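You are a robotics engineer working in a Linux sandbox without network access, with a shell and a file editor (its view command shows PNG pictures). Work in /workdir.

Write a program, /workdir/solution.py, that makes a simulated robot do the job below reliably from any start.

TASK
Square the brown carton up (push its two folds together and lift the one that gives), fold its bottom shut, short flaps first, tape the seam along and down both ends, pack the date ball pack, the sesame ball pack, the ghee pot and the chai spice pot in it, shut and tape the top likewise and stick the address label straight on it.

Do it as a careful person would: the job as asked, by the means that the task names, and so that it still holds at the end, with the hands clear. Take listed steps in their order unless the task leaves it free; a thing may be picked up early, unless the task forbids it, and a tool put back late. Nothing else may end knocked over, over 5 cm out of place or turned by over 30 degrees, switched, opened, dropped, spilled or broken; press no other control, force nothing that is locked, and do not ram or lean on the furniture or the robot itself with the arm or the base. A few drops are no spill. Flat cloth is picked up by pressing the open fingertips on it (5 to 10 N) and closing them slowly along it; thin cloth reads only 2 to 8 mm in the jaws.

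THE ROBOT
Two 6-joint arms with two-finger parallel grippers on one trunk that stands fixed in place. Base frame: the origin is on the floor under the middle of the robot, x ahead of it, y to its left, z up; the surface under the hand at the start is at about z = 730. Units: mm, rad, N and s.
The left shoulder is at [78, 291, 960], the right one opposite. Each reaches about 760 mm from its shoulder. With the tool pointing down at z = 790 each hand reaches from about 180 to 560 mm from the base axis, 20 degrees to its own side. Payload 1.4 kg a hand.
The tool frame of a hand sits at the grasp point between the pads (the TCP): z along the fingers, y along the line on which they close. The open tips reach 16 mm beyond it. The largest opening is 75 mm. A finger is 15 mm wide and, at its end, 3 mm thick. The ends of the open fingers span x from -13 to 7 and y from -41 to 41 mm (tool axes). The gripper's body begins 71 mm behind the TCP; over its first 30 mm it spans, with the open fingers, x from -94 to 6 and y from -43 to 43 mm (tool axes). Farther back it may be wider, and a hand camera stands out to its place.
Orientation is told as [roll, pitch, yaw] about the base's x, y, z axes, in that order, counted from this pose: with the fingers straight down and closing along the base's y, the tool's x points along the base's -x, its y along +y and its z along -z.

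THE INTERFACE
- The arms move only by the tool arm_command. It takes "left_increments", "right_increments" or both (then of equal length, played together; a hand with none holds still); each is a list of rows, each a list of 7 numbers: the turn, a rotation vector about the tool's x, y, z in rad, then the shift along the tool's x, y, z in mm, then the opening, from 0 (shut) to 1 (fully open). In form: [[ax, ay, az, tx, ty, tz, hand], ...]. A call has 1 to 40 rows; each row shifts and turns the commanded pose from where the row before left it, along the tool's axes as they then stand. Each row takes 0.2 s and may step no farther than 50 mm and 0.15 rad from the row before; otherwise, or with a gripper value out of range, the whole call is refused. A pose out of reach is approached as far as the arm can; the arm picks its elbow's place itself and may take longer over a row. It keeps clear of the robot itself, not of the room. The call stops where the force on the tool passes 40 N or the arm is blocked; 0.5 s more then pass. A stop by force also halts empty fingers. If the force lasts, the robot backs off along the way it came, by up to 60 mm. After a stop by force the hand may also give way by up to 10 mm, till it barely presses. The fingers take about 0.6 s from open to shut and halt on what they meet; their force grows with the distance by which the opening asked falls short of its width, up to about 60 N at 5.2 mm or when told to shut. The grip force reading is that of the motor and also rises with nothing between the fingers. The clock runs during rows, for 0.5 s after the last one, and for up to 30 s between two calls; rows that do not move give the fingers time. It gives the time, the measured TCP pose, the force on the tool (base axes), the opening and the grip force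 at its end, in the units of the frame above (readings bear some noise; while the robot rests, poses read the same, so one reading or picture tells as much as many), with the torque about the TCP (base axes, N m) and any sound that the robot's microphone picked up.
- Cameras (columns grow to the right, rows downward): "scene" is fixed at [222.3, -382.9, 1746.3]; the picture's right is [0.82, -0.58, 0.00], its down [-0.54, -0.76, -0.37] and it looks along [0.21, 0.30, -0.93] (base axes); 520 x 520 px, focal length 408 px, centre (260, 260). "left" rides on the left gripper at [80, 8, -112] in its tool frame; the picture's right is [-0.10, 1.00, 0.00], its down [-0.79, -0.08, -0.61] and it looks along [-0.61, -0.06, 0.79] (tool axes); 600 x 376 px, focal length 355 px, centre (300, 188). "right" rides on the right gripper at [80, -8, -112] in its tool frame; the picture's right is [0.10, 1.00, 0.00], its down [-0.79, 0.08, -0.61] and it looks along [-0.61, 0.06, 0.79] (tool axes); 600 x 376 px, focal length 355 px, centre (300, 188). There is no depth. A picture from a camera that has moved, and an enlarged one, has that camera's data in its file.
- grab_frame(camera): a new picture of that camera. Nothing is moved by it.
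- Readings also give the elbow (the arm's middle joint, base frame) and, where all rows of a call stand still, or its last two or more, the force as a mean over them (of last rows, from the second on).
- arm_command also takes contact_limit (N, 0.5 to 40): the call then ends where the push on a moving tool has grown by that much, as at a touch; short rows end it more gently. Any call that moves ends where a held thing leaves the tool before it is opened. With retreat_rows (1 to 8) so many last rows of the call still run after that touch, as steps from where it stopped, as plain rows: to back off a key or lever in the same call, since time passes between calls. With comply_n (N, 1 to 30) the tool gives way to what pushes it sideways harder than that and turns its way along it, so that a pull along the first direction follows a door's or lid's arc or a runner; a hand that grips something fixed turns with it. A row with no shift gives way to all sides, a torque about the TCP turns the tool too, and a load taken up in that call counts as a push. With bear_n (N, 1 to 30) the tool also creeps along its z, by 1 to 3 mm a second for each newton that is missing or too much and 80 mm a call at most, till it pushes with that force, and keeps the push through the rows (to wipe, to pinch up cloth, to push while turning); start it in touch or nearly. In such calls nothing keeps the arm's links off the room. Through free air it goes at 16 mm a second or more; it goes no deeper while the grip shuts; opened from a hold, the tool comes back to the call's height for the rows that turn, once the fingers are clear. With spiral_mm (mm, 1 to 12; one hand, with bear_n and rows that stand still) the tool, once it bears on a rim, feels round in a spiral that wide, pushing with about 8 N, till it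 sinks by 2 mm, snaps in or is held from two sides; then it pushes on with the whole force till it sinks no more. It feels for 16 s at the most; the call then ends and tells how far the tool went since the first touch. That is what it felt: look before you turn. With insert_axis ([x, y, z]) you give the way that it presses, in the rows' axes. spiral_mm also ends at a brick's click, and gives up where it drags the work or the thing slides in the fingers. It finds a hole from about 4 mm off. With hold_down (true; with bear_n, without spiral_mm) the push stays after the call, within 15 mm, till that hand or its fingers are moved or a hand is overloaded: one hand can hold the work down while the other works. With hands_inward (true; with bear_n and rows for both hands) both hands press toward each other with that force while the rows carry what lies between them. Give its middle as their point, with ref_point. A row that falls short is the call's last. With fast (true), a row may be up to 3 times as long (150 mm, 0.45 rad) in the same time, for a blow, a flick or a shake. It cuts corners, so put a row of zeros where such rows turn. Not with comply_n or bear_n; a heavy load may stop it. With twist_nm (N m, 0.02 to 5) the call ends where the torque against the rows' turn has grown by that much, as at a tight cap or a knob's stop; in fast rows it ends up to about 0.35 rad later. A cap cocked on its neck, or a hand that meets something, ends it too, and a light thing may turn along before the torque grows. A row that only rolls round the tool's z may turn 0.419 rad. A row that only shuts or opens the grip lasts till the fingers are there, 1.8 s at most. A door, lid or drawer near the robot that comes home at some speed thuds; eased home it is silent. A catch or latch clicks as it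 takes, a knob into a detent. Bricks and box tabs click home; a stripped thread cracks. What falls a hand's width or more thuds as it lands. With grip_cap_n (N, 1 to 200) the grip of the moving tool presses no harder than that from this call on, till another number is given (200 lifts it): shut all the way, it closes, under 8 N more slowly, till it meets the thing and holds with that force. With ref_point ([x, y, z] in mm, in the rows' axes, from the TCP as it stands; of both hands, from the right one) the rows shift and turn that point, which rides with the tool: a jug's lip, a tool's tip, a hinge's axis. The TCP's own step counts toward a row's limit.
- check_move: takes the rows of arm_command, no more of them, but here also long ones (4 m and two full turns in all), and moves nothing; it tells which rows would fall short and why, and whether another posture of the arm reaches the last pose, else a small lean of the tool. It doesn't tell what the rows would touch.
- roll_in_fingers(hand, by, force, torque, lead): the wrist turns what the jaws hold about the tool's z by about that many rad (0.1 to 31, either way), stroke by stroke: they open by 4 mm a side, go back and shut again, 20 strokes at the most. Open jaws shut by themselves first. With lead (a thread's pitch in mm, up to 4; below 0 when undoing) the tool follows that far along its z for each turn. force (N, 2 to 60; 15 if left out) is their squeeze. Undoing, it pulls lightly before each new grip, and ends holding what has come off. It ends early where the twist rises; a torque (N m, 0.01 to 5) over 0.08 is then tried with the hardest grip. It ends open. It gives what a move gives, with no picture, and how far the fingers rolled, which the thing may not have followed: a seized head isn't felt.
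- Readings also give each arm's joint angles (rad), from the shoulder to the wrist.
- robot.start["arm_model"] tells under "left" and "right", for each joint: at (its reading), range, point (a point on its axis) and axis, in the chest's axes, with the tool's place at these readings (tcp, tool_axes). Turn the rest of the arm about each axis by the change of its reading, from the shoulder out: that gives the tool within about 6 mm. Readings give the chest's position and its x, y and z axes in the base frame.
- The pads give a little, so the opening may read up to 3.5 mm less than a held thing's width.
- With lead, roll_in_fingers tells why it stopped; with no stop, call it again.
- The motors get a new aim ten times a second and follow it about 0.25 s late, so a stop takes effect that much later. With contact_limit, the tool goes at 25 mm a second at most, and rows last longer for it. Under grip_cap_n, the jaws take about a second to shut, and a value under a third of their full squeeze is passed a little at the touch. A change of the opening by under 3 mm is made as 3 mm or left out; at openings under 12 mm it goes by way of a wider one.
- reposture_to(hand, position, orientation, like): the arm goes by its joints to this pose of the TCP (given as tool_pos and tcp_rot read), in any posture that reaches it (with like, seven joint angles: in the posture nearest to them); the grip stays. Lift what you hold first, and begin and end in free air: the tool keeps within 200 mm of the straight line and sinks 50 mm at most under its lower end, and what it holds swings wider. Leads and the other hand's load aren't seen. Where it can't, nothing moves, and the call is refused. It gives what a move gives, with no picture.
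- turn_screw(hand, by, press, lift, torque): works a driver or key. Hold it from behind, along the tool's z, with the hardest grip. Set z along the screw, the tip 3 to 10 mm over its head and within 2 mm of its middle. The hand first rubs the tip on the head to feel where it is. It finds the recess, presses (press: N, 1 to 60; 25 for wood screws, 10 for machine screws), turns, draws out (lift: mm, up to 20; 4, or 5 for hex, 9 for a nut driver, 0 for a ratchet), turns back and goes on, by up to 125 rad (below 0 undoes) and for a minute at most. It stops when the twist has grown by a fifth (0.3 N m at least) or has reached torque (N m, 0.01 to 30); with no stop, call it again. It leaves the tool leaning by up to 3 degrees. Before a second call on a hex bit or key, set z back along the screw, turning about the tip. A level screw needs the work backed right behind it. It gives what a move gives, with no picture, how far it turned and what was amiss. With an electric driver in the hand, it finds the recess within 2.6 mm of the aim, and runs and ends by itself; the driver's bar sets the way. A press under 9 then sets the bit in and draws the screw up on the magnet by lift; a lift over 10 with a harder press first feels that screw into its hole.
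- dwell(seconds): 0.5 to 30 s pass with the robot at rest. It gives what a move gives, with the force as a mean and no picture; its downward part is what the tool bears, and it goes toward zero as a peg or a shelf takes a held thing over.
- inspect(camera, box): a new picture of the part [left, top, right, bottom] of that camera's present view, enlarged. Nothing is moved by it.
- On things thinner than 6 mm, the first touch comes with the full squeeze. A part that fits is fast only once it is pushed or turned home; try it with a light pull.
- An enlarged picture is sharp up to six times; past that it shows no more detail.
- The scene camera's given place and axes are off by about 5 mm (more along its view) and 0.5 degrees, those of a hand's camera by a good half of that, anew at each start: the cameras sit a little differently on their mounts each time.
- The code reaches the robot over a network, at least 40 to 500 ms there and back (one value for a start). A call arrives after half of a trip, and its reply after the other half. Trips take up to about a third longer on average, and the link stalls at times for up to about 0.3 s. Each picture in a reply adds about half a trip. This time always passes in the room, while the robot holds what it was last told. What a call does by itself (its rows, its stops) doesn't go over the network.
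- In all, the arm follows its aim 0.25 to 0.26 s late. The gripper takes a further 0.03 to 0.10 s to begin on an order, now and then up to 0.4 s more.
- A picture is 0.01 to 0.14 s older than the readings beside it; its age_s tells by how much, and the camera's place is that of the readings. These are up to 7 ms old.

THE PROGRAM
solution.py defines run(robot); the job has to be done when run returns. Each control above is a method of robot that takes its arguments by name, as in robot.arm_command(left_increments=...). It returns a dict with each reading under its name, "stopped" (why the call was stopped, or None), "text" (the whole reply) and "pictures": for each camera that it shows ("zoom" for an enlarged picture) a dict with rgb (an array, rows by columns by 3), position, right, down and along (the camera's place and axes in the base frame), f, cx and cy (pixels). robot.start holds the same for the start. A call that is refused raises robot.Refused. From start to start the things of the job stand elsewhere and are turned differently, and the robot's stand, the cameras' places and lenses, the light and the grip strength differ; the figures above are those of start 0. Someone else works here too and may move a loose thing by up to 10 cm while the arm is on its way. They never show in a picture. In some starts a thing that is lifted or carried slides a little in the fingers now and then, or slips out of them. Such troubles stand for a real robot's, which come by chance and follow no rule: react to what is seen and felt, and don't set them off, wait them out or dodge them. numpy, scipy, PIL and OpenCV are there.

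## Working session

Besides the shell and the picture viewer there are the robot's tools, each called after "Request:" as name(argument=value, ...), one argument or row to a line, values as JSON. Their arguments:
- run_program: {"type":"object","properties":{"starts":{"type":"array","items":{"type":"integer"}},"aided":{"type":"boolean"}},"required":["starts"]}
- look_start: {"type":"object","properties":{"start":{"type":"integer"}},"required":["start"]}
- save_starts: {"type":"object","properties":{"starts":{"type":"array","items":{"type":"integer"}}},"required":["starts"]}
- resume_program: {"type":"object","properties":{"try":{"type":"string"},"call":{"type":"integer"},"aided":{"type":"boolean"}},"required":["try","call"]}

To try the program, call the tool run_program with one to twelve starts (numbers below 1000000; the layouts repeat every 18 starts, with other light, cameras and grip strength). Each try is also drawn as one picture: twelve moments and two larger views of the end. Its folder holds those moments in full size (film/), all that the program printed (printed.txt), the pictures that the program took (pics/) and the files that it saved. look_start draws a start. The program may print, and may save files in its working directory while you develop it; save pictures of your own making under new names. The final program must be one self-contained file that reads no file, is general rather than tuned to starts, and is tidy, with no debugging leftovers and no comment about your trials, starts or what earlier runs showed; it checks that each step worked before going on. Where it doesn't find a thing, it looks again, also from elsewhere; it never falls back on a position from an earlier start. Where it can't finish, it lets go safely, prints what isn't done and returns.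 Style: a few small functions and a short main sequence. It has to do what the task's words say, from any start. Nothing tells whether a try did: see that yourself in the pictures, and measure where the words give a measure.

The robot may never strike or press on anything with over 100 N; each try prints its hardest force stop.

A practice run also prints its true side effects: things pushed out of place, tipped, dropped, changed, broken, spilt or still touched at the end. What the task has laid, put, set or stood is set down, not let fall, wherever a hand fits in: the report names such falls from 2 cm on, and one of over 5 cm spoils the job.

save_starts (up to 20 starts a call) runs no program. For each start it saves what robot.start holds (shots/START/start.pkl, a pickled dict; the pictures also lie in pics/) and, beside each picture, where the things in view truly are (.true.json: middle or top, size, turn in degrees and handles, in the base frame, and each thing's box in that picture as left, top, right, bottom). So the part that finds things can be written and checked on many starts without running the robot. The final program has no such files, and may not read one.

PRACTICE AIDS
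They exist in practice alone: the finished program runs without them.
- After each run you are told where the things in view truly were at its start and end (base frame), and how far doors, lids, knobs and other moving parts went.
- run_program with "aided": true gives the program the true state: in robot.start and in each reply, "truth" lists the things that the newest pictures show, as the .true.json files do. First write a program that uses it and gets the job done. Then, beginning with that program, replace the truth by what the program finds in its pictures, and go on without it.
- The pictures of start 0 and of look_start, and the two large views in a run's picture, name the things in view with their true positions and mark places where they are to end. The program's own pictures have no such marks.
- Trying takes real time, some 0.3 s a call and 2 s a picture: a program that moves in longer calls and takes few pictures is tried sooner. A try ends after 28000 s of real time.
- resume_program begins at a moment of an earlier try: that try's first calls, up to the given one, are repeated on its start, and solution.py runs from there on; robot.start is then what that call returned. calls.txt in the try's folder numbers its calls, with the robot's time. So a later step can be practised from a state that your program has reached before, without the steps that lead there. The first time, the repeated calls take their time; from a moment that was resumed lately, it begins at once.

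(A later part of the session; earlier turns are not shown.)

```bash
cd /workdir; cat src/e_look.py
```

```text
# ---------------------------------------------------------------- looking

def viewpoints(bot, arm, marks, normals, count):
    """Poses as unlike each other as can be, from which the hand's camera sees some of the marks."""
    rng = np.random.default_rng(0)
    p, R = rng.uniform((220, -600, 850), (560, 350, 1060), (24000, 3)), rng.choice(TURNS, 24000)
    at, axes = arm.camera(p - R @ arm.point, R)
    rays = marks - at[:, None]
    x, y, z = np.moveaxis(rays @ axes, -1, 0)
    seen = (abs(x) < .7 * z) & (-.42 * z < y) & (y < abs(x) * .5 - .2 * z) & (z < 620) & (dot(unit(rays), normals) < -.5)
    good = (seen.sum(1) >= 5) & (arm.margin(p, R) > .15)
    good[good] = arm.slack(R[good], p[good], bot.boxes(), others=bot.other(arm) + [0, 0, 0, 25]) > 30
    if not good.any():
        raise Failed(f'the {arm.hand} camera cannot be brought to see')
    p, R, seen = p[good], R[good], seen[good]
    traits = np.column_stack([solve(arm.side, p - R @ arm.point, R) * [2, 2, 2, 1, 1, .6], seen @ marks / seen.sum(1)[:, None] / 300])
    chosen = [seen.sum(1).argmax()]
    while len(chosen) < count:
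        chosen.append((cdist(traits, traits[chosen]).min(1) * np.minimum(seen.sum(1), 12) ** .3).argmax())
    tour = [chosen.pop(0)]
    while chosen:
        tour.append(chosen.pop(cdist(traits[tour[-1:], :6], traits[chosen, :6]).argmin()))
    return zip(p[tour], R[tour])


def glance(bot, thing, arms=(), reach=110, turn=None):
    """Fit a thing to new pictures, with the arms where they are. Returns the views if it is found in them."""
    covered = [b for name in ('leaflet', 'label') if name in bot.things and thing.name != name and thing.name != 'carton'
               for b in bot.things[name].boxes()]
    views = [bot.scene_view(thing.corners(), np.max(reach) + 15, covered)] + [bot.hand_view(arm) for arm in arms]
    pose, sure = fit(views, thing, reach, thing.turn if turn is None else turn)
    if sure > 1:
        thing.pose = pose
        return views


def locate(bot, thing, arms=(), reach=110, turn=None):
    """Find a thing near where it was; else with the arms out of the way; else with a hand's camera, further off."""
    views = glance(bot, thing, arms, reach, turn)
    if not views:
        bot.park()
        views = glance(bot, thing, (), np.maximum(reach, 190), turn)
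    if not views:
        arm = bot.left if thing.centre[1] > -100 else bot.right
        marks = thing.centre + np.column_stack([*grid(*[np.linspace(-100, 100, 5)] * 2), np.zeros(25)])
        for p, R in viewpoints(bot, arm, marks, EZ, 5):
            bot.travel(arm, p, R, 1)
            views = glance(bot, thing, [arm], np.maximum(reach, 190), turn)
            if views:
                break
    if not views:
        raise Failed(f'the {thing.name} is not to be seen')
    return views


def approach(bot, thing, plan):
    """Bring the hands to the start of a plan, made anew whenever the thing turns out to have been moved."""
    for _ in range(4):
        plans, before = plan(), thing.pose
        bot.start(plans)
        locate(bot, thing, plans)
        turn = Rz((thing.pose[3] - before[3] + 90) % 180 - 90)
        if norm(thing.centre - before[:3]) < 12 and turn[0, 0] > .99 and all(norm(arm.goal[0] - ways[0]['p']) < 1 for arm, ways in plans.items()):
            for way in itertools.chain(*plans.values()):
                way['p'], way['R'] = thing.centre + turn @ (way['p'] - before[:3]), turn @ way['R']
            return plans
    raise Failed(f'the {thing.name} does not stay in its place')


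def flap_angle(views, carton, kind, side):
    """The angle at which a flap of the end that is being shut is seen."""
    angles, scores = np.arange(-8, 124, 2), []
    for angle in angles:
        judge = Judge(views, [plate_face(carton.plate(1, kind, side, angle))], carton.plates({(1, kind, side): angle}), carton.pose, 3)
        scores.append(judge.scores(carton.pose[None])[0])
    return angles[np.argmax(scores)]


# ---------------------------------------------------------------- calibration

def lens_rays(view, pixels):
    return np.concatenate([(pixels - view.middle) / view.f, np.ones_like(pixels[..., :1])], -1)


class Print:
    """A printed flat face as the scene camera saw it, to be found again by the hands' cameras."""

    def __init__(self, view, corners):
        self.view, self.centre, self.corners = view, corners.mean(0), corners
        a, b = corners[0] - corners[3], corners[0] - corners[1]
        self.normal = unit(np.cross(a, b))
        self.normal *= np.sign(self.normal @ (view.position - self.centre))
        pitch = min(max(norm(a), norm(b)) / 220, 1)
        x, y = np.meshgrid(*(np.arange(-norm(side) / 2 - 90, norm(side) / 2 + 90, pitch) for side in (a, b)))
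        self.points = self.centre + x[..., None] * unit(a) + y[..., None] * unit(b)
        inside = (abs(x) < norm(a) / 2 - 6 * pitch) & (abs(y) < norm(b) / 2 - 6 * pitch)
        self.image, free = self.flatten(view)
        mask = cv2.erode(free, np.ones((21, 21))) * inside
        self.keys = cv2.SIFT_create().detectAndCompute(self.image, mask)
        corners = cv2.goodFeaturesToTrack(self.image, 80, .02, 14, mask=mask)
        self.spots = np.zeros((0, 2), int) if corners is None else corners[:, 0].astype(int)

    def flatten(self, view):
        return view.sample(cv2.cvtColor(view.picture['rgb'], cv2.COLOR_RGB2GRAY), self.points), view.sample(view.free, self.points)

    def match(self, view):
        """Rays of the scene camera and of this view to the same spots of the print; None if it is not in view."""
        image, free = self.flatten(view)
        keys = cv2.SIFT_create().detectAndCompute(image, free)
        if min(len(keys[0]), len(self.keys[0])) < 8:
            return None
        pairs = np.float32([(self.keys[0][a.queryIdx].pt, keys[0][a.trainIdx].pt) for a, b in
                            cv2.BFMatcher().knnMatch(self.keys[1], keys[1], 2) if a.distance < .85 * b.distance])
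        warp, agree = cv2.findHomography(pairs[:, 0], pairs[:, 1], cv2.RANSAC, 3) if len(pairs) >= 8 else (None, None)
        if warp is None or agree.sum() < 7:
            return None
        pixels = cv2.warpPerspective(np.float32(view.project(self.points)), warp, image.shape[::-1], borderValue=(-9, -9),
                                     flags=cv2.INTER_LINEAR | cv2.WARP_INVERSE_MAP)
        image = cv2.remap(cv2.cvtColor(view.picture['rgb'], cv2.COLOR_RGB2GRAY), pixels, None, cv2.INTER_CUBIC)
        mine, its = (blur(np.log(np.float32(i) + 8), 1.3) - blur(np.log(np.float32(i) + 8), 5) for i in (self.image, image))
        pairs = []
        for x, y in self.spots:
            alike = cv2.matchTemplate(its[y - 19:y + 20, x - 19:x + 20], mine[y - 13:y + 14, x - 13:x + 14], cv2.TM_CCOEFF_NORMED)
            _, best, _, (i, j) = cv2.minMaxLoc(alike)
            if best > .8 and 0 < i < 12 and 0 < j < 12:
                dx, dy = ((c - a) / (4 * b - 2 * a - 2 * c + 1e-9) for a, b, c in (alike[j, i - 1:i + 2], alike[j - 1:j + 2, i]))
                at = (x + i - 6 + dx, y + j - 6 + dy)
                pairs.append((self.view.project(self.points[y, x]), [cv2.getRectSubPix(c, (1, 1), at)[0, 0] for c in cv2.split(pixels)]))
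        pairs = np.float32(pairs)
        agree = cv2.findHomography(pairs[:, 0], pairs[:, 1], cv2.RANSAC, 1)[1] if len(pairs) >= 10 else None
        if agree is None or agree.sum() < 10:
            return None
        pairs = pairs[agree[:, 0] > 0]
        pairs = pairs[np.linspace(0, len(pairs) - 1, 12).astype(int)]
        return lens_rays(self.view, pairs[:, 0]), lens_rays(view, pairs[:, 1])


ARM_SPREAD = np.r_[[.05] * 6, [12] * 3, [.017] * 2, [3] * 3, [.007] * 3]
SCENE_SPREAD = np.r_[[6] * 3, [.01] * 3]
LEAFLET_SPREAD = 15, .03, .005


def adjust(bot, prints, matches):
    """Fit the errors of both arms and of the scene camera to the matches. Returns the typical miss in pixels."""
    spread = np.r_[SCENE_SPREAD, ARM_SPREAD, ARM_SPREAD, LEAFLET_SPREAD]

    def misses(x):
        bot.scene_error, bot.left.errors, bot.right.errors, sheet = np.split(x * spread, (6, 23, 40))
        eye, axes = bot.scene_camera(bot.scene)
        centres, normals = np.array([(p.centre, p.normal) for p in prints]).transpose(1, 0, 2)
        centres[0] += sheet[0] * EX
        normals[0] = rot([0, sheet[2], sheet[1]]) @ normals[0]
        found = []
        for arm in bot.arms:
            q, k, far, near = map(np.array, zip(*matches[arm]))
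            rays = far @ axes.T
            points = eye + rays * (dot(centres[k] - eye, normals[k])[:, None] / dot(rays, normals[k, None]))[..., None]
            at, turn = arm.camera(*arm.tool(q))
            local = (points - at[:, None]) @ turn
            found.append(355 * (local / local[..., 2:] - near)[..., :2].reshape(len(q), -1))
        return np.sqrt((np.vstack(found) ** 2).mean(1, keepdims=True)), np.vstack(found)

    x = np.zeros(len(spread))
    for doubt in (60, 15, 4, 1.5, 1.5):
        weights = .5 / (1 + (misses(x)[0] / doubt) ** 2)
        x = least_squares(lambda x: np.append(weights * misses(x)[1], x), x, max_nfev=4).x
    return np.median(misses(x)[0])


def calibrate(bot):
    """Show the leaflet, the label and the packs to the hands' cameras, and work out where the hands truly are."""
    tops = [bot.things[name].corners()[-4:] for name in ('leaflet', 'label', *GOODS[:2])]
    prints = [Print(bot.scene_view(corners, 30), corners) for corners in tops]
    marks = [(p.centre + a * (p.corners[0] - p.corners[3]) + b * (p.corners[0] - p.corners[1]), p.normal) for p in prints
             for a in np.linspace(-.36, .36, 5) for b in (np.linspace(-.36, .33, 4) if p is prints[0] else [0])]
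    matches = {arm: [] for arm in bot.arms}
    for arm in bot.arms:
        arm.grip = 0
        for p, R in viewpoints(bot, arm, *map(np.array, zip(*marks)), 14):
            bot.travel(arm, p, R)
            view = bot.hand_view(arm)
            matches[arm] += [(arm.q, k, *rays) for k, rays in enumerate(p.match(view) for p in prints) if rays]
        bot.park(arm)
    if min(map(len, matches.values())) < 6 or adjust(bot, prints, matches) > 2:
        raise Failed('the cameras do not agree')
    for arm in bot.arms:
        arm.goal = arm.pose()


GOODS = 'date ball pack', 'sesame ball pack', 'ghee pot', 'chai spice pot'


def survey(bot):
    """Find everything roughly, calibrate on it, and then find it closely."""
    bot.room.update(low=box((600, 0, 780), (760, 1400, 90)), high=box((760, -330, 870), (400, 560, 280)))
    bot.park()
    for thing in (leaflet(), address_label(), ball_pack(GOODS[0], 'purple'), ball_pack(GOODS[1], 'orange')):
        locate(bot, thing, reach=(300, 500))
        bot.things[thing.name] = thing
    del bot.room['high']
    bot.room['low'] = box((600, 0, 760), (800, 1400, 60))
    calibrate(bot)
    for thing in bot.things.values():
        locate(bot, thing, reach=28, turn=5)
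    packs = np.mean([bot.things[name].centre[:2] for name in GOODS[:2]], 0)
    for thing, near, reach in ((flat_carton(), (420, -230), 190), (tape_gun(), (420, -550), 190), (order_board(), packs, 110),
                               (pot(GOODS[2], 'cream', 42, .07), packs, 230), (pot(GOODS[3], 'green', 38, .04), packs, 230)):
        thing.pose[:2] = near
        locate(bot, thing, reach=reach)
        bot.things[thing.name] = thing
    del bot.room['low']
    bot.gun_home = bot.things['tape gun'].pose
```

```bash
cd /workdir; cat src/f_square.py src/g_fold.py
```

```text
# ---------------------------------------------------------------- squaring and turning the carton

LYING = Rx(-90)              # the bottom flaps point at the robot


def finger(side, opening):
    return TIP + [0, side * (opening / 2 + 1.5), 0]


def orient_pair(plans, steady=3):
    """Orient two hands that work at the same time, each out of the other's way."""
    first, second = plans
    for way, mate in zip(plans[first], plans[second]):
        home = unit(unit((shoulder(second.side) - mate['p']) * [1, 1, 0]) + EZ)
        way['others'] = [(*(mate['p'] + d * home), d / 4 - 15) for d in (30, 70, 120, 180)]
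    for arm, other in ((first, second), (second, first), (first, second)):
        orient(arm, plans[arm], steady=steady)
        for way, mate in zip(plans[other], plans[arm]):
            way['others'] = arm.room(mate['p'], mate['R'], mate['force'], mate.get('grip'))
    return plans


def squaring_ways(bot):
    """The left hand backs one fold. The right one presses the other toward it and leads it up and over."""
    flat, (left, right) = bot.carton, bot.arms
    across, along, boxes = flat.axes[:, 0], -flat.axes[:, 1], bot.boxes('carton', 'table')
    middle = np.append(flat.centre[:2], TABLE)
    shift = max((0, -15, -30), key=lambda d: min(gaps(np.append(middle + d * across + 205 * along, 0), boxes), 40))
    fold = middle - 185 * along
    x, up = grid(range(-125, 126, 25), range(0, 154, 17))
    leaning = np.column_stack([fold + np.outer(x, across) + np.outer(up, arc(135, along, EZ)), 0 * x])
    slide = max(range(0, 80, 10), key=lambda d: min(gaps(leaning + np.append(d * along, 0), boxes).min(), 30))
    left.use(TIP + [0, -3, 0])
    right.use(TIP + [0, -20, 0])
    plans, fold = {left: [], right: []}, fold + shift * across
    for off, height, angle, press, lift in ((14, 90, 0, 0, 0), (14, 8, 0, 0, 0), (8, 0, 0, 0, 0), (0, 0, 0, 3, 0), (0, 0, 2, 18, 0),
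                                            (0, 0, 10, 18, 1), (0, 0, 20, 14, 1.5), (0, 0, 35, 9, 2), (0, 0, 55, 7, 2.5), (0, 0, 75, 10, 2),
                                            (0, 0, 86, 12, 2), *((0, 0, a, 10, 1.5) for a in (95, 105, 115, 125, 130)),
                                            (0, 0, 120, 6, .8), (0, 0, 110, 5, .5), (0, 0, 100, 4, 0), (0, 0, 90, 3, 0)):
        at, spoke = fold + np.interp(angle, (20, 75), (0, slide)) * along + height * EZ, arc(max(angle, 2), along, EZ)
        force = lift * arc(angle, EZ, -along) - press * spoke
        for arm, p, push, tilt in ((left, at - off * along + 4.5 * EZ, -(force @ along) * along - 2 * (press > 3) * EZ, -20),
                                   (right, at + (220 + off) * along + 150 * spoke + 5 * EZ, force, np.interp(angle, (35, 75), (20, 0)))):
            leans = np.arange(-5, 31, 5)
            plans[arm].append(dict(p=p, force=push, grip=(arm is right) * 40 / 75, boxes=boxes, cost=abs(leans - 5) / 30,
                                   turns=flat.axes @ Rx(tilt) @ Ry(-leans) @ DOWN))
    del plans[left][11:]
    for arm, ways in plans.items():
        orient(arm, ways, steady=30)
    return plans


def feel_table(bot, plans):
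    """Touch the table beside each fold, and correct the heights of the plans by it."""
    bot.follow({arm: ways[1:2] for arm, ways in plans.items()}, 2)
    bot.move({arm: [dict(p=ways[1]['p'] - 12 * EZ, force=-5 * EZ, grip=ways[1]['grip'] * 1.4)] for arm, ways in plans.items()}, 3)
    for arm, ways in plans.items():
        tcp, R = arm.tool()
        lowest = min((tcp + R @ (x, y * (arm.opening / 2 + 3), 16))[2] for x in (-9, 3) for y in (1, -1))
        for way in ways:
            way['p'] = way['p'] + np.clip(lowest - TABLE, -12, 12) * EZ
    bot.move({arm: ways[1:2] for arm, ways in plans.items()}, 5)


def square(bot):
    left, right = bot.arms
    plans = approach(bot, bot.carton, lambda: squaring_ways(bot))
    feel_table(bot, plans)
    bot.follow({arm: ways[1:3] for arm, ways in plans.items()}, 1, 4)
    for i in range(3, 11):
        bot.move({arm: [ways[i]] for arm, ways in plans.items()}, 5)
    fold, along = left.pose()[0], -bot.carton.axes[:, 1]
    bot.go(left, 6, p=left.goal[0] - 15 * along + 12 * EZ, force=0)
    bot.go(left, p=left.goal[0] - 45 * along + 110 * EZ)
    risen = right.pose()[0][2] - TABLE
    bot.park(left)
    for way in plans[right][11:]:
        bot.go(right, 5, **way)
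    bot.go(right, 3, p=right.goal[0] + 25 * EZ + 15 * along, force=0)
    bot.go(right, p=right.goal[0] + 50 * EZ + 15 * along)
    shift = (fold - bot.carton.centre) @ along + 112
    bot.things['carton'] = Carton([*(bot.carton.centre + shift * along)[:2], TABLE + 79, bot.carton.pose[3] + 90], LYING)
    bot.park()
    locate(bot, bot.carton, reach=50, turn=15)


def best_spot(bot, half, yaws, cost):
    """The pose (x, y, yaw) that leaves room around a carton of this half size and suits the left hand."""
    x, y, yaw = grid(range(360, 500, 10), range(-330, -50, 10), yaws)
    centres = np.column_stack([x, y, TABLE + 0 * x])
    rim = samples([(rectangle(0 * EZ, half[0] * EX, half[1] * EY), None)], 40)[0] @ Rz(yaw).transpose(0, 2, 1) + centres[:, None]
    tight = sum(np.maximum(-gaps(np.dstack([rim + h * EZ, r + 0 * rim[..., 0]]), bot.boxes('carton', 'table')).min(1), 0)
                for h, r in ((6, 15), (70, 35)))
    best = np.argmin(norm(centres - shoulder(1), axis=1) + 1.5 * np.maximum(405 - x, 0) + 8 * tight + cost(centres, yaw))
    return x[best], y[best], yaw[best]


def pinch_ways(bot, stops, room):
    """A fingertip's corner on each end wall, so that the carton can swing between them. Stops: (middle, yaw, force)."""
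    stops = [(*stops[0][:2], 0, 28), (*stops[0][:2], 0, 6), *((*stop, 0) for stop in stops), (*stops[-1][:2], 0, 1), (*stops[-1][:2], 0, 28)]
    plans = {}
    for arm in bot.arms:
        arm.use(TIP)
        plans[arm] = []
        for middle, yaw, force, off in stops:
            out = arm.side * Rz(yaw)[:, 0]
            flush = np.maximum(.2 - abs(out @ TURNS)[:, :2].min(1), 0)
            plans[arm].append(dict(p=middle + (114 + off) * out, force=-force * out, bear=out * (force > 0), grip=0, out=out, cost=10 * flush,
                                   boxes=bot.boxes('carton') + [box(middle, (220, *room), Rz(yaw))]))
    for way in itertools.chain(*orient_pair(plans, steady=20).values()):
        way['p'] = way['p'] + way['R'] @ (np.sign(way['out'] @ way['R']) * [6, 3, 0])
    return plans


def lead(bot, stops, room):
    """Pinch the carton and lead it through the stops that a function of its pose gives."""
    plans = approach(bot, bot.carton, lambda: pinch_ways(bot, stops(bot.carton), room))
    bot.follow({arm: ways[1:] for arm, ways in plans.items()})


def between(a, b, count):
    return [(pose[:3], pose[3], 4) for pose in np.linspace(a, b, count)]


def drag(bot, x, y, yaw, room=(160, 260)):
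    """Slide the carton over the table."""
    carton = bot.carton
    goal = np.array([x, y, carton.pose[2], yaw])
    lead(bot, lambda _: between(carton.pose, goal, 3 + int(abs(yaw - carton.pose[3]) / 12)), room)
    carton.pose = goal
    bot.park()
    locate(bot, carton, reach=50, turn=15)


def lay_ready(bot):
    """Bring the lying carton to where both hands can work on it."""
    drag(bot, *best_spot(bot, (114, 126), range(85, 126, 8), lambda centres, yaw: abs(yaw - 110)), room=(255, 160))


def stand_up(bot):
    """Lift the lying carton near its bottom end, so that it hangs bottom up, and stand it where it is to be taped."""
    x, y, yaw = bot.station

    def stops(carton):
        start = np.append(carton.at(0, 0, 36), carton.pose[3])
        high, over = start + [*(-15 * carton.axes[:2, 2]), 112, 0], np.array([x, y, TABLE + 188, yaw])
        return between(start, high, 5) + between(high, over, 4)[1:] + [(np.array([x, y, TABLE + z]), yaw, 3) for z in (172, 160)]
    lead(bot, stops, (290, 290))
    bot.carton.pose, bot.carton.stance = np.array([x, y, TABLE + 126, yaw]), np.eye(3)
    bot.park()
    locate(bot, bot.carton, reach=50, turn=20)


def turn_over(bot):
    """Lift the carton below and beside its middle: its shut end swings down."""
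    x, y, yaw = bot.station

    def stops(carton):
        start, side = np.append(carton.at(0, -16, -36), carton.pose[3]), Rz(yaw)[:, 1]
        edge = np.array([x, y, TABLE]) - 78 * side
        landing = [edge + 130 * arc(a, EZ, side) + h * EZ for a, h in ((8, 22), (12, -1), (24, -2), (36, -2), (46, -2))]
        high = start + [0, 0, 78, 0]
        return between(start, high, 5) + between(high, np.r_[landing[0][:2], high[2], yaw], 3)[1:] + [(p, yaw, 4) for p in landing]
    lead(bot, stops, (290, 290))
    bot.things['carton'] = carton = Carton([x, y, TABLE + 52, yaw], np.eye(3))
    carton.angles.update({flap: 90. for flap in carton.angles if flap[0] < 0})
    bot.park()
    locate(bot, carton, reach=60, turn=20)


def straighten(bot):
    """Bring the standing carton back to its station if it has strayed."""
    for _ in range(2):
        miss = np.subtract(bot.station, bot.carton.pose[[0, 1, 3]])
        if norm(miss[:2]) > 18 or abs(miss[2]) > 4:
            drag(bot, *(bot.station + np.clip(miss, -3, 3)))


# ---------------------------------------------------------------- folding

def flap_way(bot, kind, side, angle, radius, force=0, shift=0, off=5, grip=0, both=False):
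    """A fingertip on a flap's outer face."""
    carton = bot.carton
    crease, along, normal = carton.flap(kind, side, angle)
    folded = {(1, kind, s): angle for s in ((1, -1) if both else (side,))}
    return dict(p=carton.centre + crease + radius * along + shift * carton.axes[:, 1 - kind] + off * normal,
                force=-force * normal, grip=grip, boxes=bot.boxes('carton') + carton.boxes(folded))


def straddle(carton, side, tilts, lean=0):
    """Tool axes whose fingers close across the carton, the +y finger toward one long wall."""
    return carton.axes @ Rz(90 - 90 * side) @ Rx(-lean) @ Ry(-np.array(tilts)) @ DOWN


def back_off(bot, *arms, by=50):
    bot.relax(*arms)
    bot.move({arm: [dict(p=arm.goal[0] - by * arm.goal[1][:, 2])] for arm in arms}, 15)


def crease_short_flap(bot, pusher):
    """Bend a short flap in while the other hand pins the lying carton. Between the long flaps it keeps the carton square."""
    carton, holder = bot.carton, bot.right if pusher is bot.left else bot.left

    def plan():
        for arm in bot.arms:
            arm.use(TIP)
        tilt, yaw = grid(range(0, 31, 6), range(-180, 180, 15))
        top, turns = carton.at(45 * holder.side, -79, 0), Rz(yaw) @ Ry(-tilt) @ DOWN
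        pin = [dict(p=top + h * EZ, force=-f * EZ, bear=EZ * (f > 0), grip=.7, boxes=bot.boxes(), turns=turns,
                    cost=abs(turns[:, :, 1] @ carton.axes[:, 2]) * 3) for h, f in ((45, 0), (5, 0), (0, 8), (0, 20))]
        orient(holder, pin, steady=50)
        others = holder.room(pin[-1]['p'], pin[-1]['R'], pin[-1]['force'], .7)
        push = [dict(flap_way(bot, SHORT, pusher.side, a, 55, min(2.3 * i, 4.5), 15, 4 if i else 25), others=others)
                for i, a in enumerate((0, 0, 12, 24, 36, 48, 60, 72))]
        orient(pusher, push)
        return {holder: pin, pusher: push}
    plans = approach(bot, carton, plan)
    bot.follow({holder: plans[holder][1:]})
    bot.follow({pusher: plans[pusher][1:]})
    bot.relax(pusher)
    bot.move({pusher: [dict(way, force=0) for way in plans[pusher][-2::-1]]}, 15)
    back_off(bot, holder)
    carton.angles[1, SHORT, pusher.side] = 36


def fold_short_flaps(bot):
    """Fold both at once; a crease springs back, so they go far beyond level."""
    carton = bot.carton

    def plan():
        plans, start = {}, max(min(carton.angles[1, SHORT, side] for side in (1, -1)) - 8, 0)
        for arm, end in ((bot.left, 100), (bot.right, 160)):
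            arm.use(TIP)
            angles = [start, start, *np.linspace(start + 6, 98, 8), *np.linspace(98, end, 5)[1:]]
            plans[arm] = [flap_way(bot, SHORT, arm.side, a, 55, min(2 * i, 4.5), off=5 if i else 24, both=True)
                          for i, a in enumerate(angles)]
        return orient_pair(plans)
    plans = approach(bot, carton, plan)
    bot.follow({arm: ways[1:] for arm, ways in plans.items()})
    bot.relax(*plans)
    bot.move({arm: [dict(way, force=0) for way in ways[:4:-1]] for arm, ways in plans.items()}, 12)
    back_off(bot, *plans)
    carton.angles.update({(1, SHORT, 1): 56, (1, SHORT, -1): 92})


LONG_ANGLES = 0, 0, 8, 18, 30, 45, 60, 75, 88


def fold_near_flap(bot):
    """The left hand holds its short flap down and backs the far wall, while the right one folds the near long flap."""
    carton, (left, right) = bot.carton, bot.arms

    def plan():
        left.use(finger(-1, 62))
        brace = [dict(flap_way(bot, SHORT, 1, a, 35, f, -15, off, 62 / 75), boxes=bot.boxes('carton'))
                 for a, f, off in ((60, 0, 30), (60, 0, 30), (65, 1, 4), (85, 3, 3), (102, 5, 3))]
        orient(left, brace, straddle(carton, -1, range(30, 65, 5)))
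        for way, back in zip(brace, (75, 0)):
            way['p'] = way['p'] - back * way['R'][:, 2] - 8 * carton.axes[:, 1]
        return {left: brace}
    bot.park(right)
    brace, across = approach(bot, carton, plan)[left], carton.axes[:, 1]
    bot.follow({left: brace[1:]})
    carton.angles[1, SHORT, 1] = 100
    right.use(finger(-1, 66))
    near = [dict(flap_way(bot, LONG, 1, a, 57, min(3 * i, 7), 62, 4 if i else 22, 66 / 75), others=bot.other(right))
            for i, a in enumerate(LONG_ANGLES)]
    orient(right, near, straddle(carton, 1, range(-30, 45, 5), 20))
    bot.start({right: near})
    bot.follow({right: near[1:], left: [dict(force=brace[-1]['force'] - (way['force'] @ across) * across) for way in near[1:]]})
    carton.angles[1, LONG, 1] = 88


def fold_far_flap(bot):
    """The right hand holds the near flap down and backs the near wall, while the left one folds the far long flap."""
    carton, (left, right) = bot.carton, bot.arms
    across = carton.axes[:, 1]
    right.trim = np.zeros(6)
    for radius in (50, 43, 36):
        right.use(finger(-1, radius + 8))
        bot.go(right, 4, **flap_way(bot, LONG, 1, 90, radius, 11, 62, 2, (radius + 8) / 75))
    bot.relax(left)
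    bot.go(left, p=left.goal[0] - 95 * left.goal[1][:, 2] - 6 * across)
    carton.angles[1, SHORT, 1] = 88
    left.use(TIP)
    far = [flap_way(bot, LONG, -1, a, 60, min(2.6 * i, 7.5), 62, 5 if i else 24) for i, a in enumerate(LONG_ANGLES)]
    brace = [dict(force=-11 * EZ - (way['force'] @ across) * across, bear=EZ) for way in far]
    for way, mate in zip(far, brace):
        way['others'] = right.room(*right.goal, mate['force'])
    orient(left, far)
    bot.start({left: far})
    bot.follow({left: far[1:], right: brace[1:]})
    bot.relax(left, right)
    bot.move({arm: [dict(p=arm.goal[0] + 65 * EZ - 30 * arm.side * across)] for arm in bot.arms}, 10)
    carton.angles.update({(1, LONG, side): 46 for side in (1, -1)})
```

```bash
cd /workdir; cat src/h_gun.py src/i_pack.py src/j_label.py src/k_main.py
```

```text
# ---------------------------------------------------------------- picking and placing

def hold(arm, thing, at, turn):
    """Note that the TCP holds a thing at this point of it, with these axes."""
    balls = thing.balls()
    arm.grasp = at, turn
    arm.held = np.column_stack([(balls[:, :3] - at) @ turn, balls[:, 3]])
    arm.mass, arm.centre = thing.mass, (thing.heavy - at) @ turn


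def let_go(arm):
    arm.mass, arm.held = 0, np.zeros((0, 4))


ROLL, ROLLER = np.array([35.5, 8.5, 0]), np.array([141.5, -50.5, 0])
FOREHAND = np.array([-52, -16.5, -2]), Ry(-45) @ DOWN
BACKHAND = np.array([-44, -16.5, -2]), Ry(-14) @ Rz(180) @ DOWN


def pick_gun(bot, at, turn):
    right, gun = bot.right, bot.things['tape gun']
    right.use(np.zeros(3))
    ways = approach(bot, gun, lambda: {right: [dict(p=gun.centre + gun.axes @ at + h * EZ, R=gun.axes @ turn, grip=55 / 75)
                                               for h in (75, 25, 0)]})[right]
    bot.follow({right: ways[1:]}, 1.5, 12)
    bot.go(right, grip=0)
    if not 17 < right.opening < 26:
        raise Failed('the tape gun is not in the fingers')
    del bot.things[gun.name]
    hold(right, gun, at, turn)
    right.force, right.trim = 9.81 * gun.mass * -EZ, np.zeros(6)
    bot.go(right, 10, p=ways[-1]['p'] + 30 * EZ, force=0)
    bot.go(right, p=ways[-1]['p'] + 90 * EZ)
    return gun


def place_gun(bot, gun, pose):
    right, (at, turn) = bot.right, bot.right.grasp
    gun.pose = pose
    p = gun.centre + gun.axes @ at
    right.use(np.zeros(3))
    bot.travel(right, p + 70 * EZ, gun.axes @ turn)
    bot.follow({right: [dict(p=p + 12 * EZ)]}, 1.5, 12)
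    bot.go(right, 4, p=p - 2 * EZ)
    let_go(right)
    bot.go(right, 4)
    bot.go(right, grip=55 / 75)
    bot.go(right, 15, p=p + 80 * EZ)
    bot.things[gun.name] = gun


def turn_gun(bot):
    """The wrist cannot take the gun backhand as it lies; lay it anew where it can."""
    right, gun = bot.right, bot.things['tape gun']
    right.use(np.zeros(3))
    dx, dy, yaw = grid(range(-80, 21, 20), range(-40, 161, 20), range(20, 90, 5))
    axes = Rz(yaw)
    centres = gun.centre + gun.axes @ ROLL + np.column_stack([dx, dy, 0 * dx]) - axes @ ROLL
    cost = np.hypot(dx, dy) / 150 + yaw / 100
    for at, turn in (FOREHAND, BACKHAND):
        hold(right, gun, at, turn)
        for h in (0, 90):
            p, R = centres + axes @ at + h * EZ, axes @ turn
            cost += risk(right.margin(p, R), right.slack(R, p, bot.boxes(gun.name, 'table')) - 25 - 50 * (h == 0))
    let_go(right)
    place_gun(bot, pick_gun(bot, *FOREHAND), np.append(centres[cost.argmin()], yaw[cost.argmin()]))


def return_gun(bot):
    place_gun(bot, pick_gun(bot, *FOREHAND), bot.gun_home)


# ---------------------------------------------------------------- taping

LEG = 48
TAPE_IN = ((-160, -LEG, 184), (-134, -LEG, 184), (-126, -LEG, 184, (2, 0)), *((-126, z, 184, (5, 0)) for z in (-LEG, -28, -8)),
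           (-126, 6, 182, (.5, 0)), (-122, 18, 178), (-102, 17, 172), (-102, 12, 172, (0, -2)),
           *((x, 12, 170, (0, -8)) for x in (-102, -75, -45, -20)))
TAPE_OUT = (*((x, 12, 165 - x / 4, (0, -7)) for x in (10, 40, 70, 102)), (104, 12, 140, (0, -1)), (118, 16, 136), (132, 10, 130),
            (132, -8, 126), (126, -8, 124, (-2, 0)), *((126, z, 124, (-4.5, 0)) for z in (-8, -28, -LEG)),
            (126, -LEG, 124, (-1, 0)), (150, -LEG, 128), (190, 10 - LEG, 135), (225, 25 - LEG, 140))


def gun_way(centre, axes, x, z, pitch, push=(0, 0)):
    """The roller's axle over the seam: x from the carton's middle, z from its top; the push along both."""
    force = axes @ [push[0], 0, push[1]]
    return dict(p=centre + axes @ [x, 0, HALF_HEIGHT + z], R=axes @ frame(arc(pitch, EZ, -EX), EY) @ BACKHAND[1],
                force=force, bear=force / max(norm(push), 1e-9))


def choose_station(bot):
    """Where the carton is to stand: the gun must get round it, and the left hand into it."""
    right = bot.right
    hold(right, bot.things['tape gun'], *BACKHAND)
    right.use((ROLLER - BACKHAND[0]) @ BACKHAND[1])

    def cost(centres, yaw):
        total = 2 * np.maximum(129 - yaw, 0) ** 2 + abs(yaw - 130)
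        for stop, z in itertools.product((TAPE_IN[0], TAPE_IN[3], TAPE_IN[10], TAPE_OUT[3], TAPE_OUT[11]), (52, 126)):
            way = gun_way(centres + z * EZ, Rz(yaw), *stop)
            total += 15 * risk(right.margin(way['p'], way['R'], way['force']),
                               right.slack(way['R'], way['p'], bot.boxes('carton', 'tape gun', 'table')))
        return total
    bot.station = np.array(best_spot(bot, (114, 79), range(121, 140, 3), cost))
    let_go(right)


def hold_flaps(bot, others):
    """Press both long flaps shut with the left hand's open fingers."""
    carton, left = bot.carton, bot.left
    left.use(TIP)
    ways = [dict(p=carton.at(60, 0, HALF_HEIGHT + h), force=-f * EZ, bear=EZ * (f > 0), grip=g / 75, boxes=bot.boxes('carton'), others=others)
            for h, f, g in ((70, 0, 75), (40, 1, 75), (25, 6, 66), (12, 12, 54), (0, 18, 46))]
    orient(left, ways, straddle(carton, -1, range(20, 70, 5)), 50)
    return {left: ways}


def press_top(bot, others):
    """Hold the carton down with the left hand's shut fingers, beside the seam."""
    carton, left = bot.carton, bot.left
    x, y, k = grid((-10, 25, 60), (-62,), range(len(TURNS)))
    way = dict(p=carton.centre + np.column_stack([x, y, HALF_HEIGHT + 1 + 0 * x]) @ carton.axes.T, turns=TURNS[k.astype(int)],
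               force=-13 * EZ, bear=EZ, grip=0, boxes=bot.boxes(), others=others)
    orient(left, [way])
    bot.travel(left, way['p'] + 25 * EZ, way['R'], 0)
    bot.follow({left: [dict(p=way['p'] + 4 * EZ), dict(way, force=-6 * EZ), way]})


def tape_seam(bot):
    """Up the right end, along the seam and down the left end; then draw the gun off, which cuts the tape."""
    carton, (left, right) = bot.carton, bot.arms
    bot.park(left)
    gun = pick_gun(bot, *BACKHAND)
    right.use((ROLLER - right.grasp[0]) @ right.grasp[1])

    def ways(stops):
        return [gun_way(carton.centre, carton.axes, *stop) for stop in stops]

    def swept(stops):
        return np.vstack([right.room(way['p'], way['R'], way['force']) for way in ways(stops)])
    bot.follow({left: approach(bot, carton, lambda: hold_flaps(bot, swept(TAPE_IN[-2:])))[left][1:]})
    carton.angles.update({(1, kind, side): 90 for kind in (SHORT, LONG) for side in (1, -1)})
    bot.heard = []
    bot.start({right: ways(TAPE_IN)})
    bot.follow({right: ways(TAPE_IN)}, 3, 5)
    back_off(bot, left, by=80)
    press_top(bot, swept(TAPE_OUT[:-2:2]))
    bot.follow({right: ways(TAPE_OUT)}, 3, 5)
    back_off(bot, left)
    bot.park(left)
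    place_gun(bot, gun, gun.pose)
    bot.park(right)


# ---------------------------------------------------------------- packing

FLOOR = -44


def stow_ways(bot, thing, at, turn, xs, y, floor, yaws):
    """Down between the flaps, leaning as the hand needs room; at the end the thing is almost level."""
    carton, ways = bot.carton, []
    length, width, height = thing.size
    boxes = bot.boxes('carton', 'table', thing.name) + carton.boxes()[:8]
    for h in (130 - floor + 15, 110 - floor * .75, 75 - floor * .5, 40 - floor * .25, 25, 0):
        free = h / 160
        leans = np.linspace(-1, 1, 5)
        x, dy, lean, pitch, yaw = grid(xs, (0, -y * free / 2), leans * (13 + 12 * free), leans * (450 / length + 4 + 22 * free), yaws)
        axes = carton.axes @ Rx(lean) @ Ry(pitch) @ Rz(yaw)
        low = abs(axes[:, 2]) @ thing.size / 2
        centres = carton.centre + np.column_stack([x, y + dy, floor + low + h]) @ carton.axes.T
        ways.append(dict(p=centres + axes @ at, turns=axes @ turn, boxes=boxes, grip=(width + 3) / 75,
                         cost=(low - height / 2) / (4 if h == 0 else 40)))
    return ways


def plan_packing(bot, thing, side, floor):
    """The hold that serves both to take a thing and to stow it."""
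    left, plans = bot.left, []
    length, width, height = thing.size
    round_ = length == width
    left.use(np.zeros(3))
    for tilt in ((0, 15, 30, 42) if round_ else (25, 32, 39, 46)):
        turn = Ry(-tilt) @ DOWN
        at = np.array([0 if round_ else length / 2 - 14, 0, height / 2 - 19]) - turn @ TIP * [not round_, 0, 1]
        axes = thing.axes @ Rz(np.arange(0, 360, 15 if round_ else 180))
        take = [dict(p=thing.centre + axes @ at + h * EZ, turns=axes @ turn, grip=(width + 20) / 75, boxes=bot.boxes(thing.name, 'board'))
                for h in (60, 0)]
        cost = orient(left, take, steady=50)
        hold(left, thing, at, turn)
        stow = stow_ways(bot, thing, at, turn, (0, 20, 40) if round_ else (-22, -12, 0), 32 * side, floor,
                         range(0, 360, 20) if round_ else (176, 180, 184))
        plans.append((cost + orient(left, stow), take, stow, (at, turn)))
        let_go(left)
    return min(plans, key=lambda plan: plan[0])[1:]


def pack(bot, name):
    """The packs go side by side on the floor, the pots on them."""
    left, carton, thing, number = bot.left, bot.carton, bot.things[name], GOODS.index(name)
    floor, width, chosen = FLOOR + 38 * (number > 1), thing.size[1], {}

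    def plan():
        take, chosen['stow'], chosen['hold'] = plan_packing(bot, thing, (1, -1)[number % 2], floor)
        return {left: take}
    bot.follow({left: approach(bot, thing, plan)[left][1:]}, 1.5, 12)
    stow, (at, turn) = chosen['stow'], chosen['hold']
    bot.move({left: [dict(grip=0), {}, {}]}, grip_cap_n=18)
    if abs(left.opening - width) > 5:
        raise Failed(f'the {name} is not in the fingers')
    del bot.things[name]
    hold(left, thing, at, turn)
    bot.go(left, 15, p=left.goal[0] + 70 * EZ)
    bot.travel(left, stow[0]['p'], stow[0]['R'])
    bot.follow({left: [dict(way, grip=0) for way in stow]}, 2.5, 12)
    let_go(left)
    axes = left.goal[1] @ turn.T
    thing.pose = np.r_[(left.goal[0] - axes @ at)[:2], carton.centre[2] + floor + thing.size[2] / 2, heading(axes[:, 0])]
    bot.move({left: [dict(grip=(width + 12) / 75), {}, {}]}, grip_cap_n=200)
    bot.follow({left: [dict(p=way['p'], R=way['R']) for way in stow[-2::-1]]}, 5, 12)
    bot.things[name] = thing


def pull_packs(bot):
    """Draw both packs toward the left end, where the hand had no room for them, so that the right flap can fold in."""
    carton, left = bot.carton, bot.left
    left.use(TIP)
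    tilt, yaw = grid(range(30, 60, 4), (176, 180, 184))
    boxes = bot.boxes('carton', 'table', *GOODS[:2]) + carton.boxes()[:8]
    stops = ((-90, 150), (-95, 100), (-99, 50), (-101, 5), (-101, -24), (-84, -24), (-68, -24), (-76, -20), (-80, 20), (-85, 80), (-85, 150))
    ways = [dict(p=carton.at(x, 0, z), grip=56 / 75, boxes=boxes) for x, z in stops]
    orient(left, ways, carton.axes @ Rz(yaw) @ Ry(-tilt) @ DOWN)
    bot.start({left: ways})
    bot.follow({left: ways[1:]}, 2.5, 12)
    for name, side in zip(GOODS, (1, -1)):
        bot.things[name].pose = np.append(carton.at(8, 32 * side, FLOOR + 19), carton.pose[3])


# ---------------------------------------------------------------- the label

PINCHED = 13                 # how far the fingertips reach onto the label's end
LABEL_SIDE = -31             # from the seam to the label's middle


def label_turn(way, pitch, skew, roll):
    """Tool axes for holding a label that runs this way and slopes down by `pitch`; it bends only about its width."""
    return Rz(way) @ Ry(pitch) @ Rz(skew) @ Ry(-90) @ Rz(roll) @ DOWN


def plan_label(bot, label):
    carton, left, plans = bot.carton, bot.left, []
    seam, boxes = -carton.axes[:, 0], bot.boxes()
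    end, far = label.centre + (PINCHED - 57) * label.axes[:, 0], carton.at(-52, LABEL_SIDE, HALF_HEIGHT)
    for pitch, skew, roll in zip(*grid((8, 16, 24, 32), range(-60, 16, 15), (90, -90))):
        R = label_turn(label.pose[3], pitch, skew, roll)
        take = [dict(p=end - d * R[:, 2] + h * EZ, R=R, grip=.36, boxes=boxes) for d, h in ((40, 6), (15, 0), (0, 0))]
        R = label_turn(heading(seam), 30, skew, roll)
        lay = [dict(p=far - (114 - PINCHED) * arc(slope, seam, -EZ) + h * EZ, R=R, grip=0, boxes=boxes)
               for slope, h in ((38, 22), (38, 0), (28, 0), (17, 0), (6, 0))]
        cost = pitch / 12 + sum(risk(left.margin(w['p'], w['R']), left.slack(**w)) for w in (take[0], take[-1], lay[0], lay[-1]))
        plans.append((cost, take, lay))
    return min(plans, key=lambda plan: plan[0])[1:]


def dab(bot, spots):
    """Press the label on with the right fingertips, spot by spot; wiping would drag the carton along."""
    carton, right = bot.carton, bot.right
    right.use(TIP)
    ways = [dict(p=carton.at(x, LABEL_SIDE + y, HALF_HEIGHT + 1 + h), force=-f * EZ, bear=EZ * (f > 0), grip=0,
                 boxes=bot.boxes(), others=bot.other(right)) for x, y in spots for h, f in ((14, 0), (0, 8))]
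    orient(right, ways, steady=30)
    bot.travel(right, ways[0]['p'] + 20 * EZ, ways[0]['R'], 0)
    for above, on in zip(ways[::2], ways[1::2]):
        if right.force.any():
            bot.go(right, 6, p=right.goal[0] + 14 * EZ, force=0)
        bot.follow({right: [above]})
        bot.go(right, 5, **on)


def stick_label(bot):
    left, label, chosen = bot.left, bot.things['label'], {}
    label.solids = label.solids[:1]
    left.use(TIP)

    def plan():
        take, chosen['lay'] = plan_label(bot, label)
        return {left: take}
    take, lay = approach(bot, label, plan)[left], chosen['lay']
    bot.follow({left: take[1:]}, 1.5)
    bot.go(left, grip=0)
    bot.move({left: [dict(p=take[-1]['p'] + h * EZ - d * label.axes[:, 0]) for d, h in ((3, 20), (12, 50), (25, 95))]}, 5)
    left.held = np.array([(*(TIP + (d * label.axes @ Ry(10)[:, 0]) @ take[0]['R']), 30) for d in (30, 60, 85)])
    bot.start({left: lay})
    let_go(left)
    bot.follow({left: lay[1:]}, 2, 5)
    dab(bot, [(-42, 0), (-10, 0)])
    bot.go(left, p=left.goal[0] + 6 * EZ, grip=12 / 75)
    bot.follow({left: [dict(p=left.goal[0] - d * left.goal[1][:, 2]) for d in (15, 30, 45)]}, 3, 4)
    bot.park(left)
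    back_off(bot, bot.right, by=20)
    dab(bot, [(20, 0), (46, 24), (46, -24), (0, -24), (-42, -24), (-42, 24), (0, 24)])
    back_off(bot, bot.right)
    bot.park()


# ---------------------------------------------------------------- the job

def relook(bot):
    bot.park()
    return locate(bot, bot.carton)


SHUT = [('fold the short flaps', fold_short_flaps), ('look', relook), ('fold the near flap', fold_near_flap), ('fold the far flap', fold_far_flap),
        ('look', relook), ('straighten', straighten), ('tape', tape_seam), ('look', relook)]
STEPS = [('find the things', survey), ('square the carton', square), ('choose', choose_station), ('lay ready', lay_ready),
         ('crease left', lambda bot: crease_short_flap(bot, bot.left)), ('crease right', lambda bot: crease_short_flap(bot, bot.right)),
         ('stand up', stand_up), ('turn gun', turn_gun), *SHUT, ('turn over', turn_over), ('straighten', straighten),
         *((name, functools.partial(pack, name=name)) for name in GOODS[:2]), ('pull', pull_packs),
         *((name, functools.partial(pack, name=name)) for name in GOODS[2:]), *SHUT, ('gun back', return_gun), ('look', relook), ('label', stick_label)]
```

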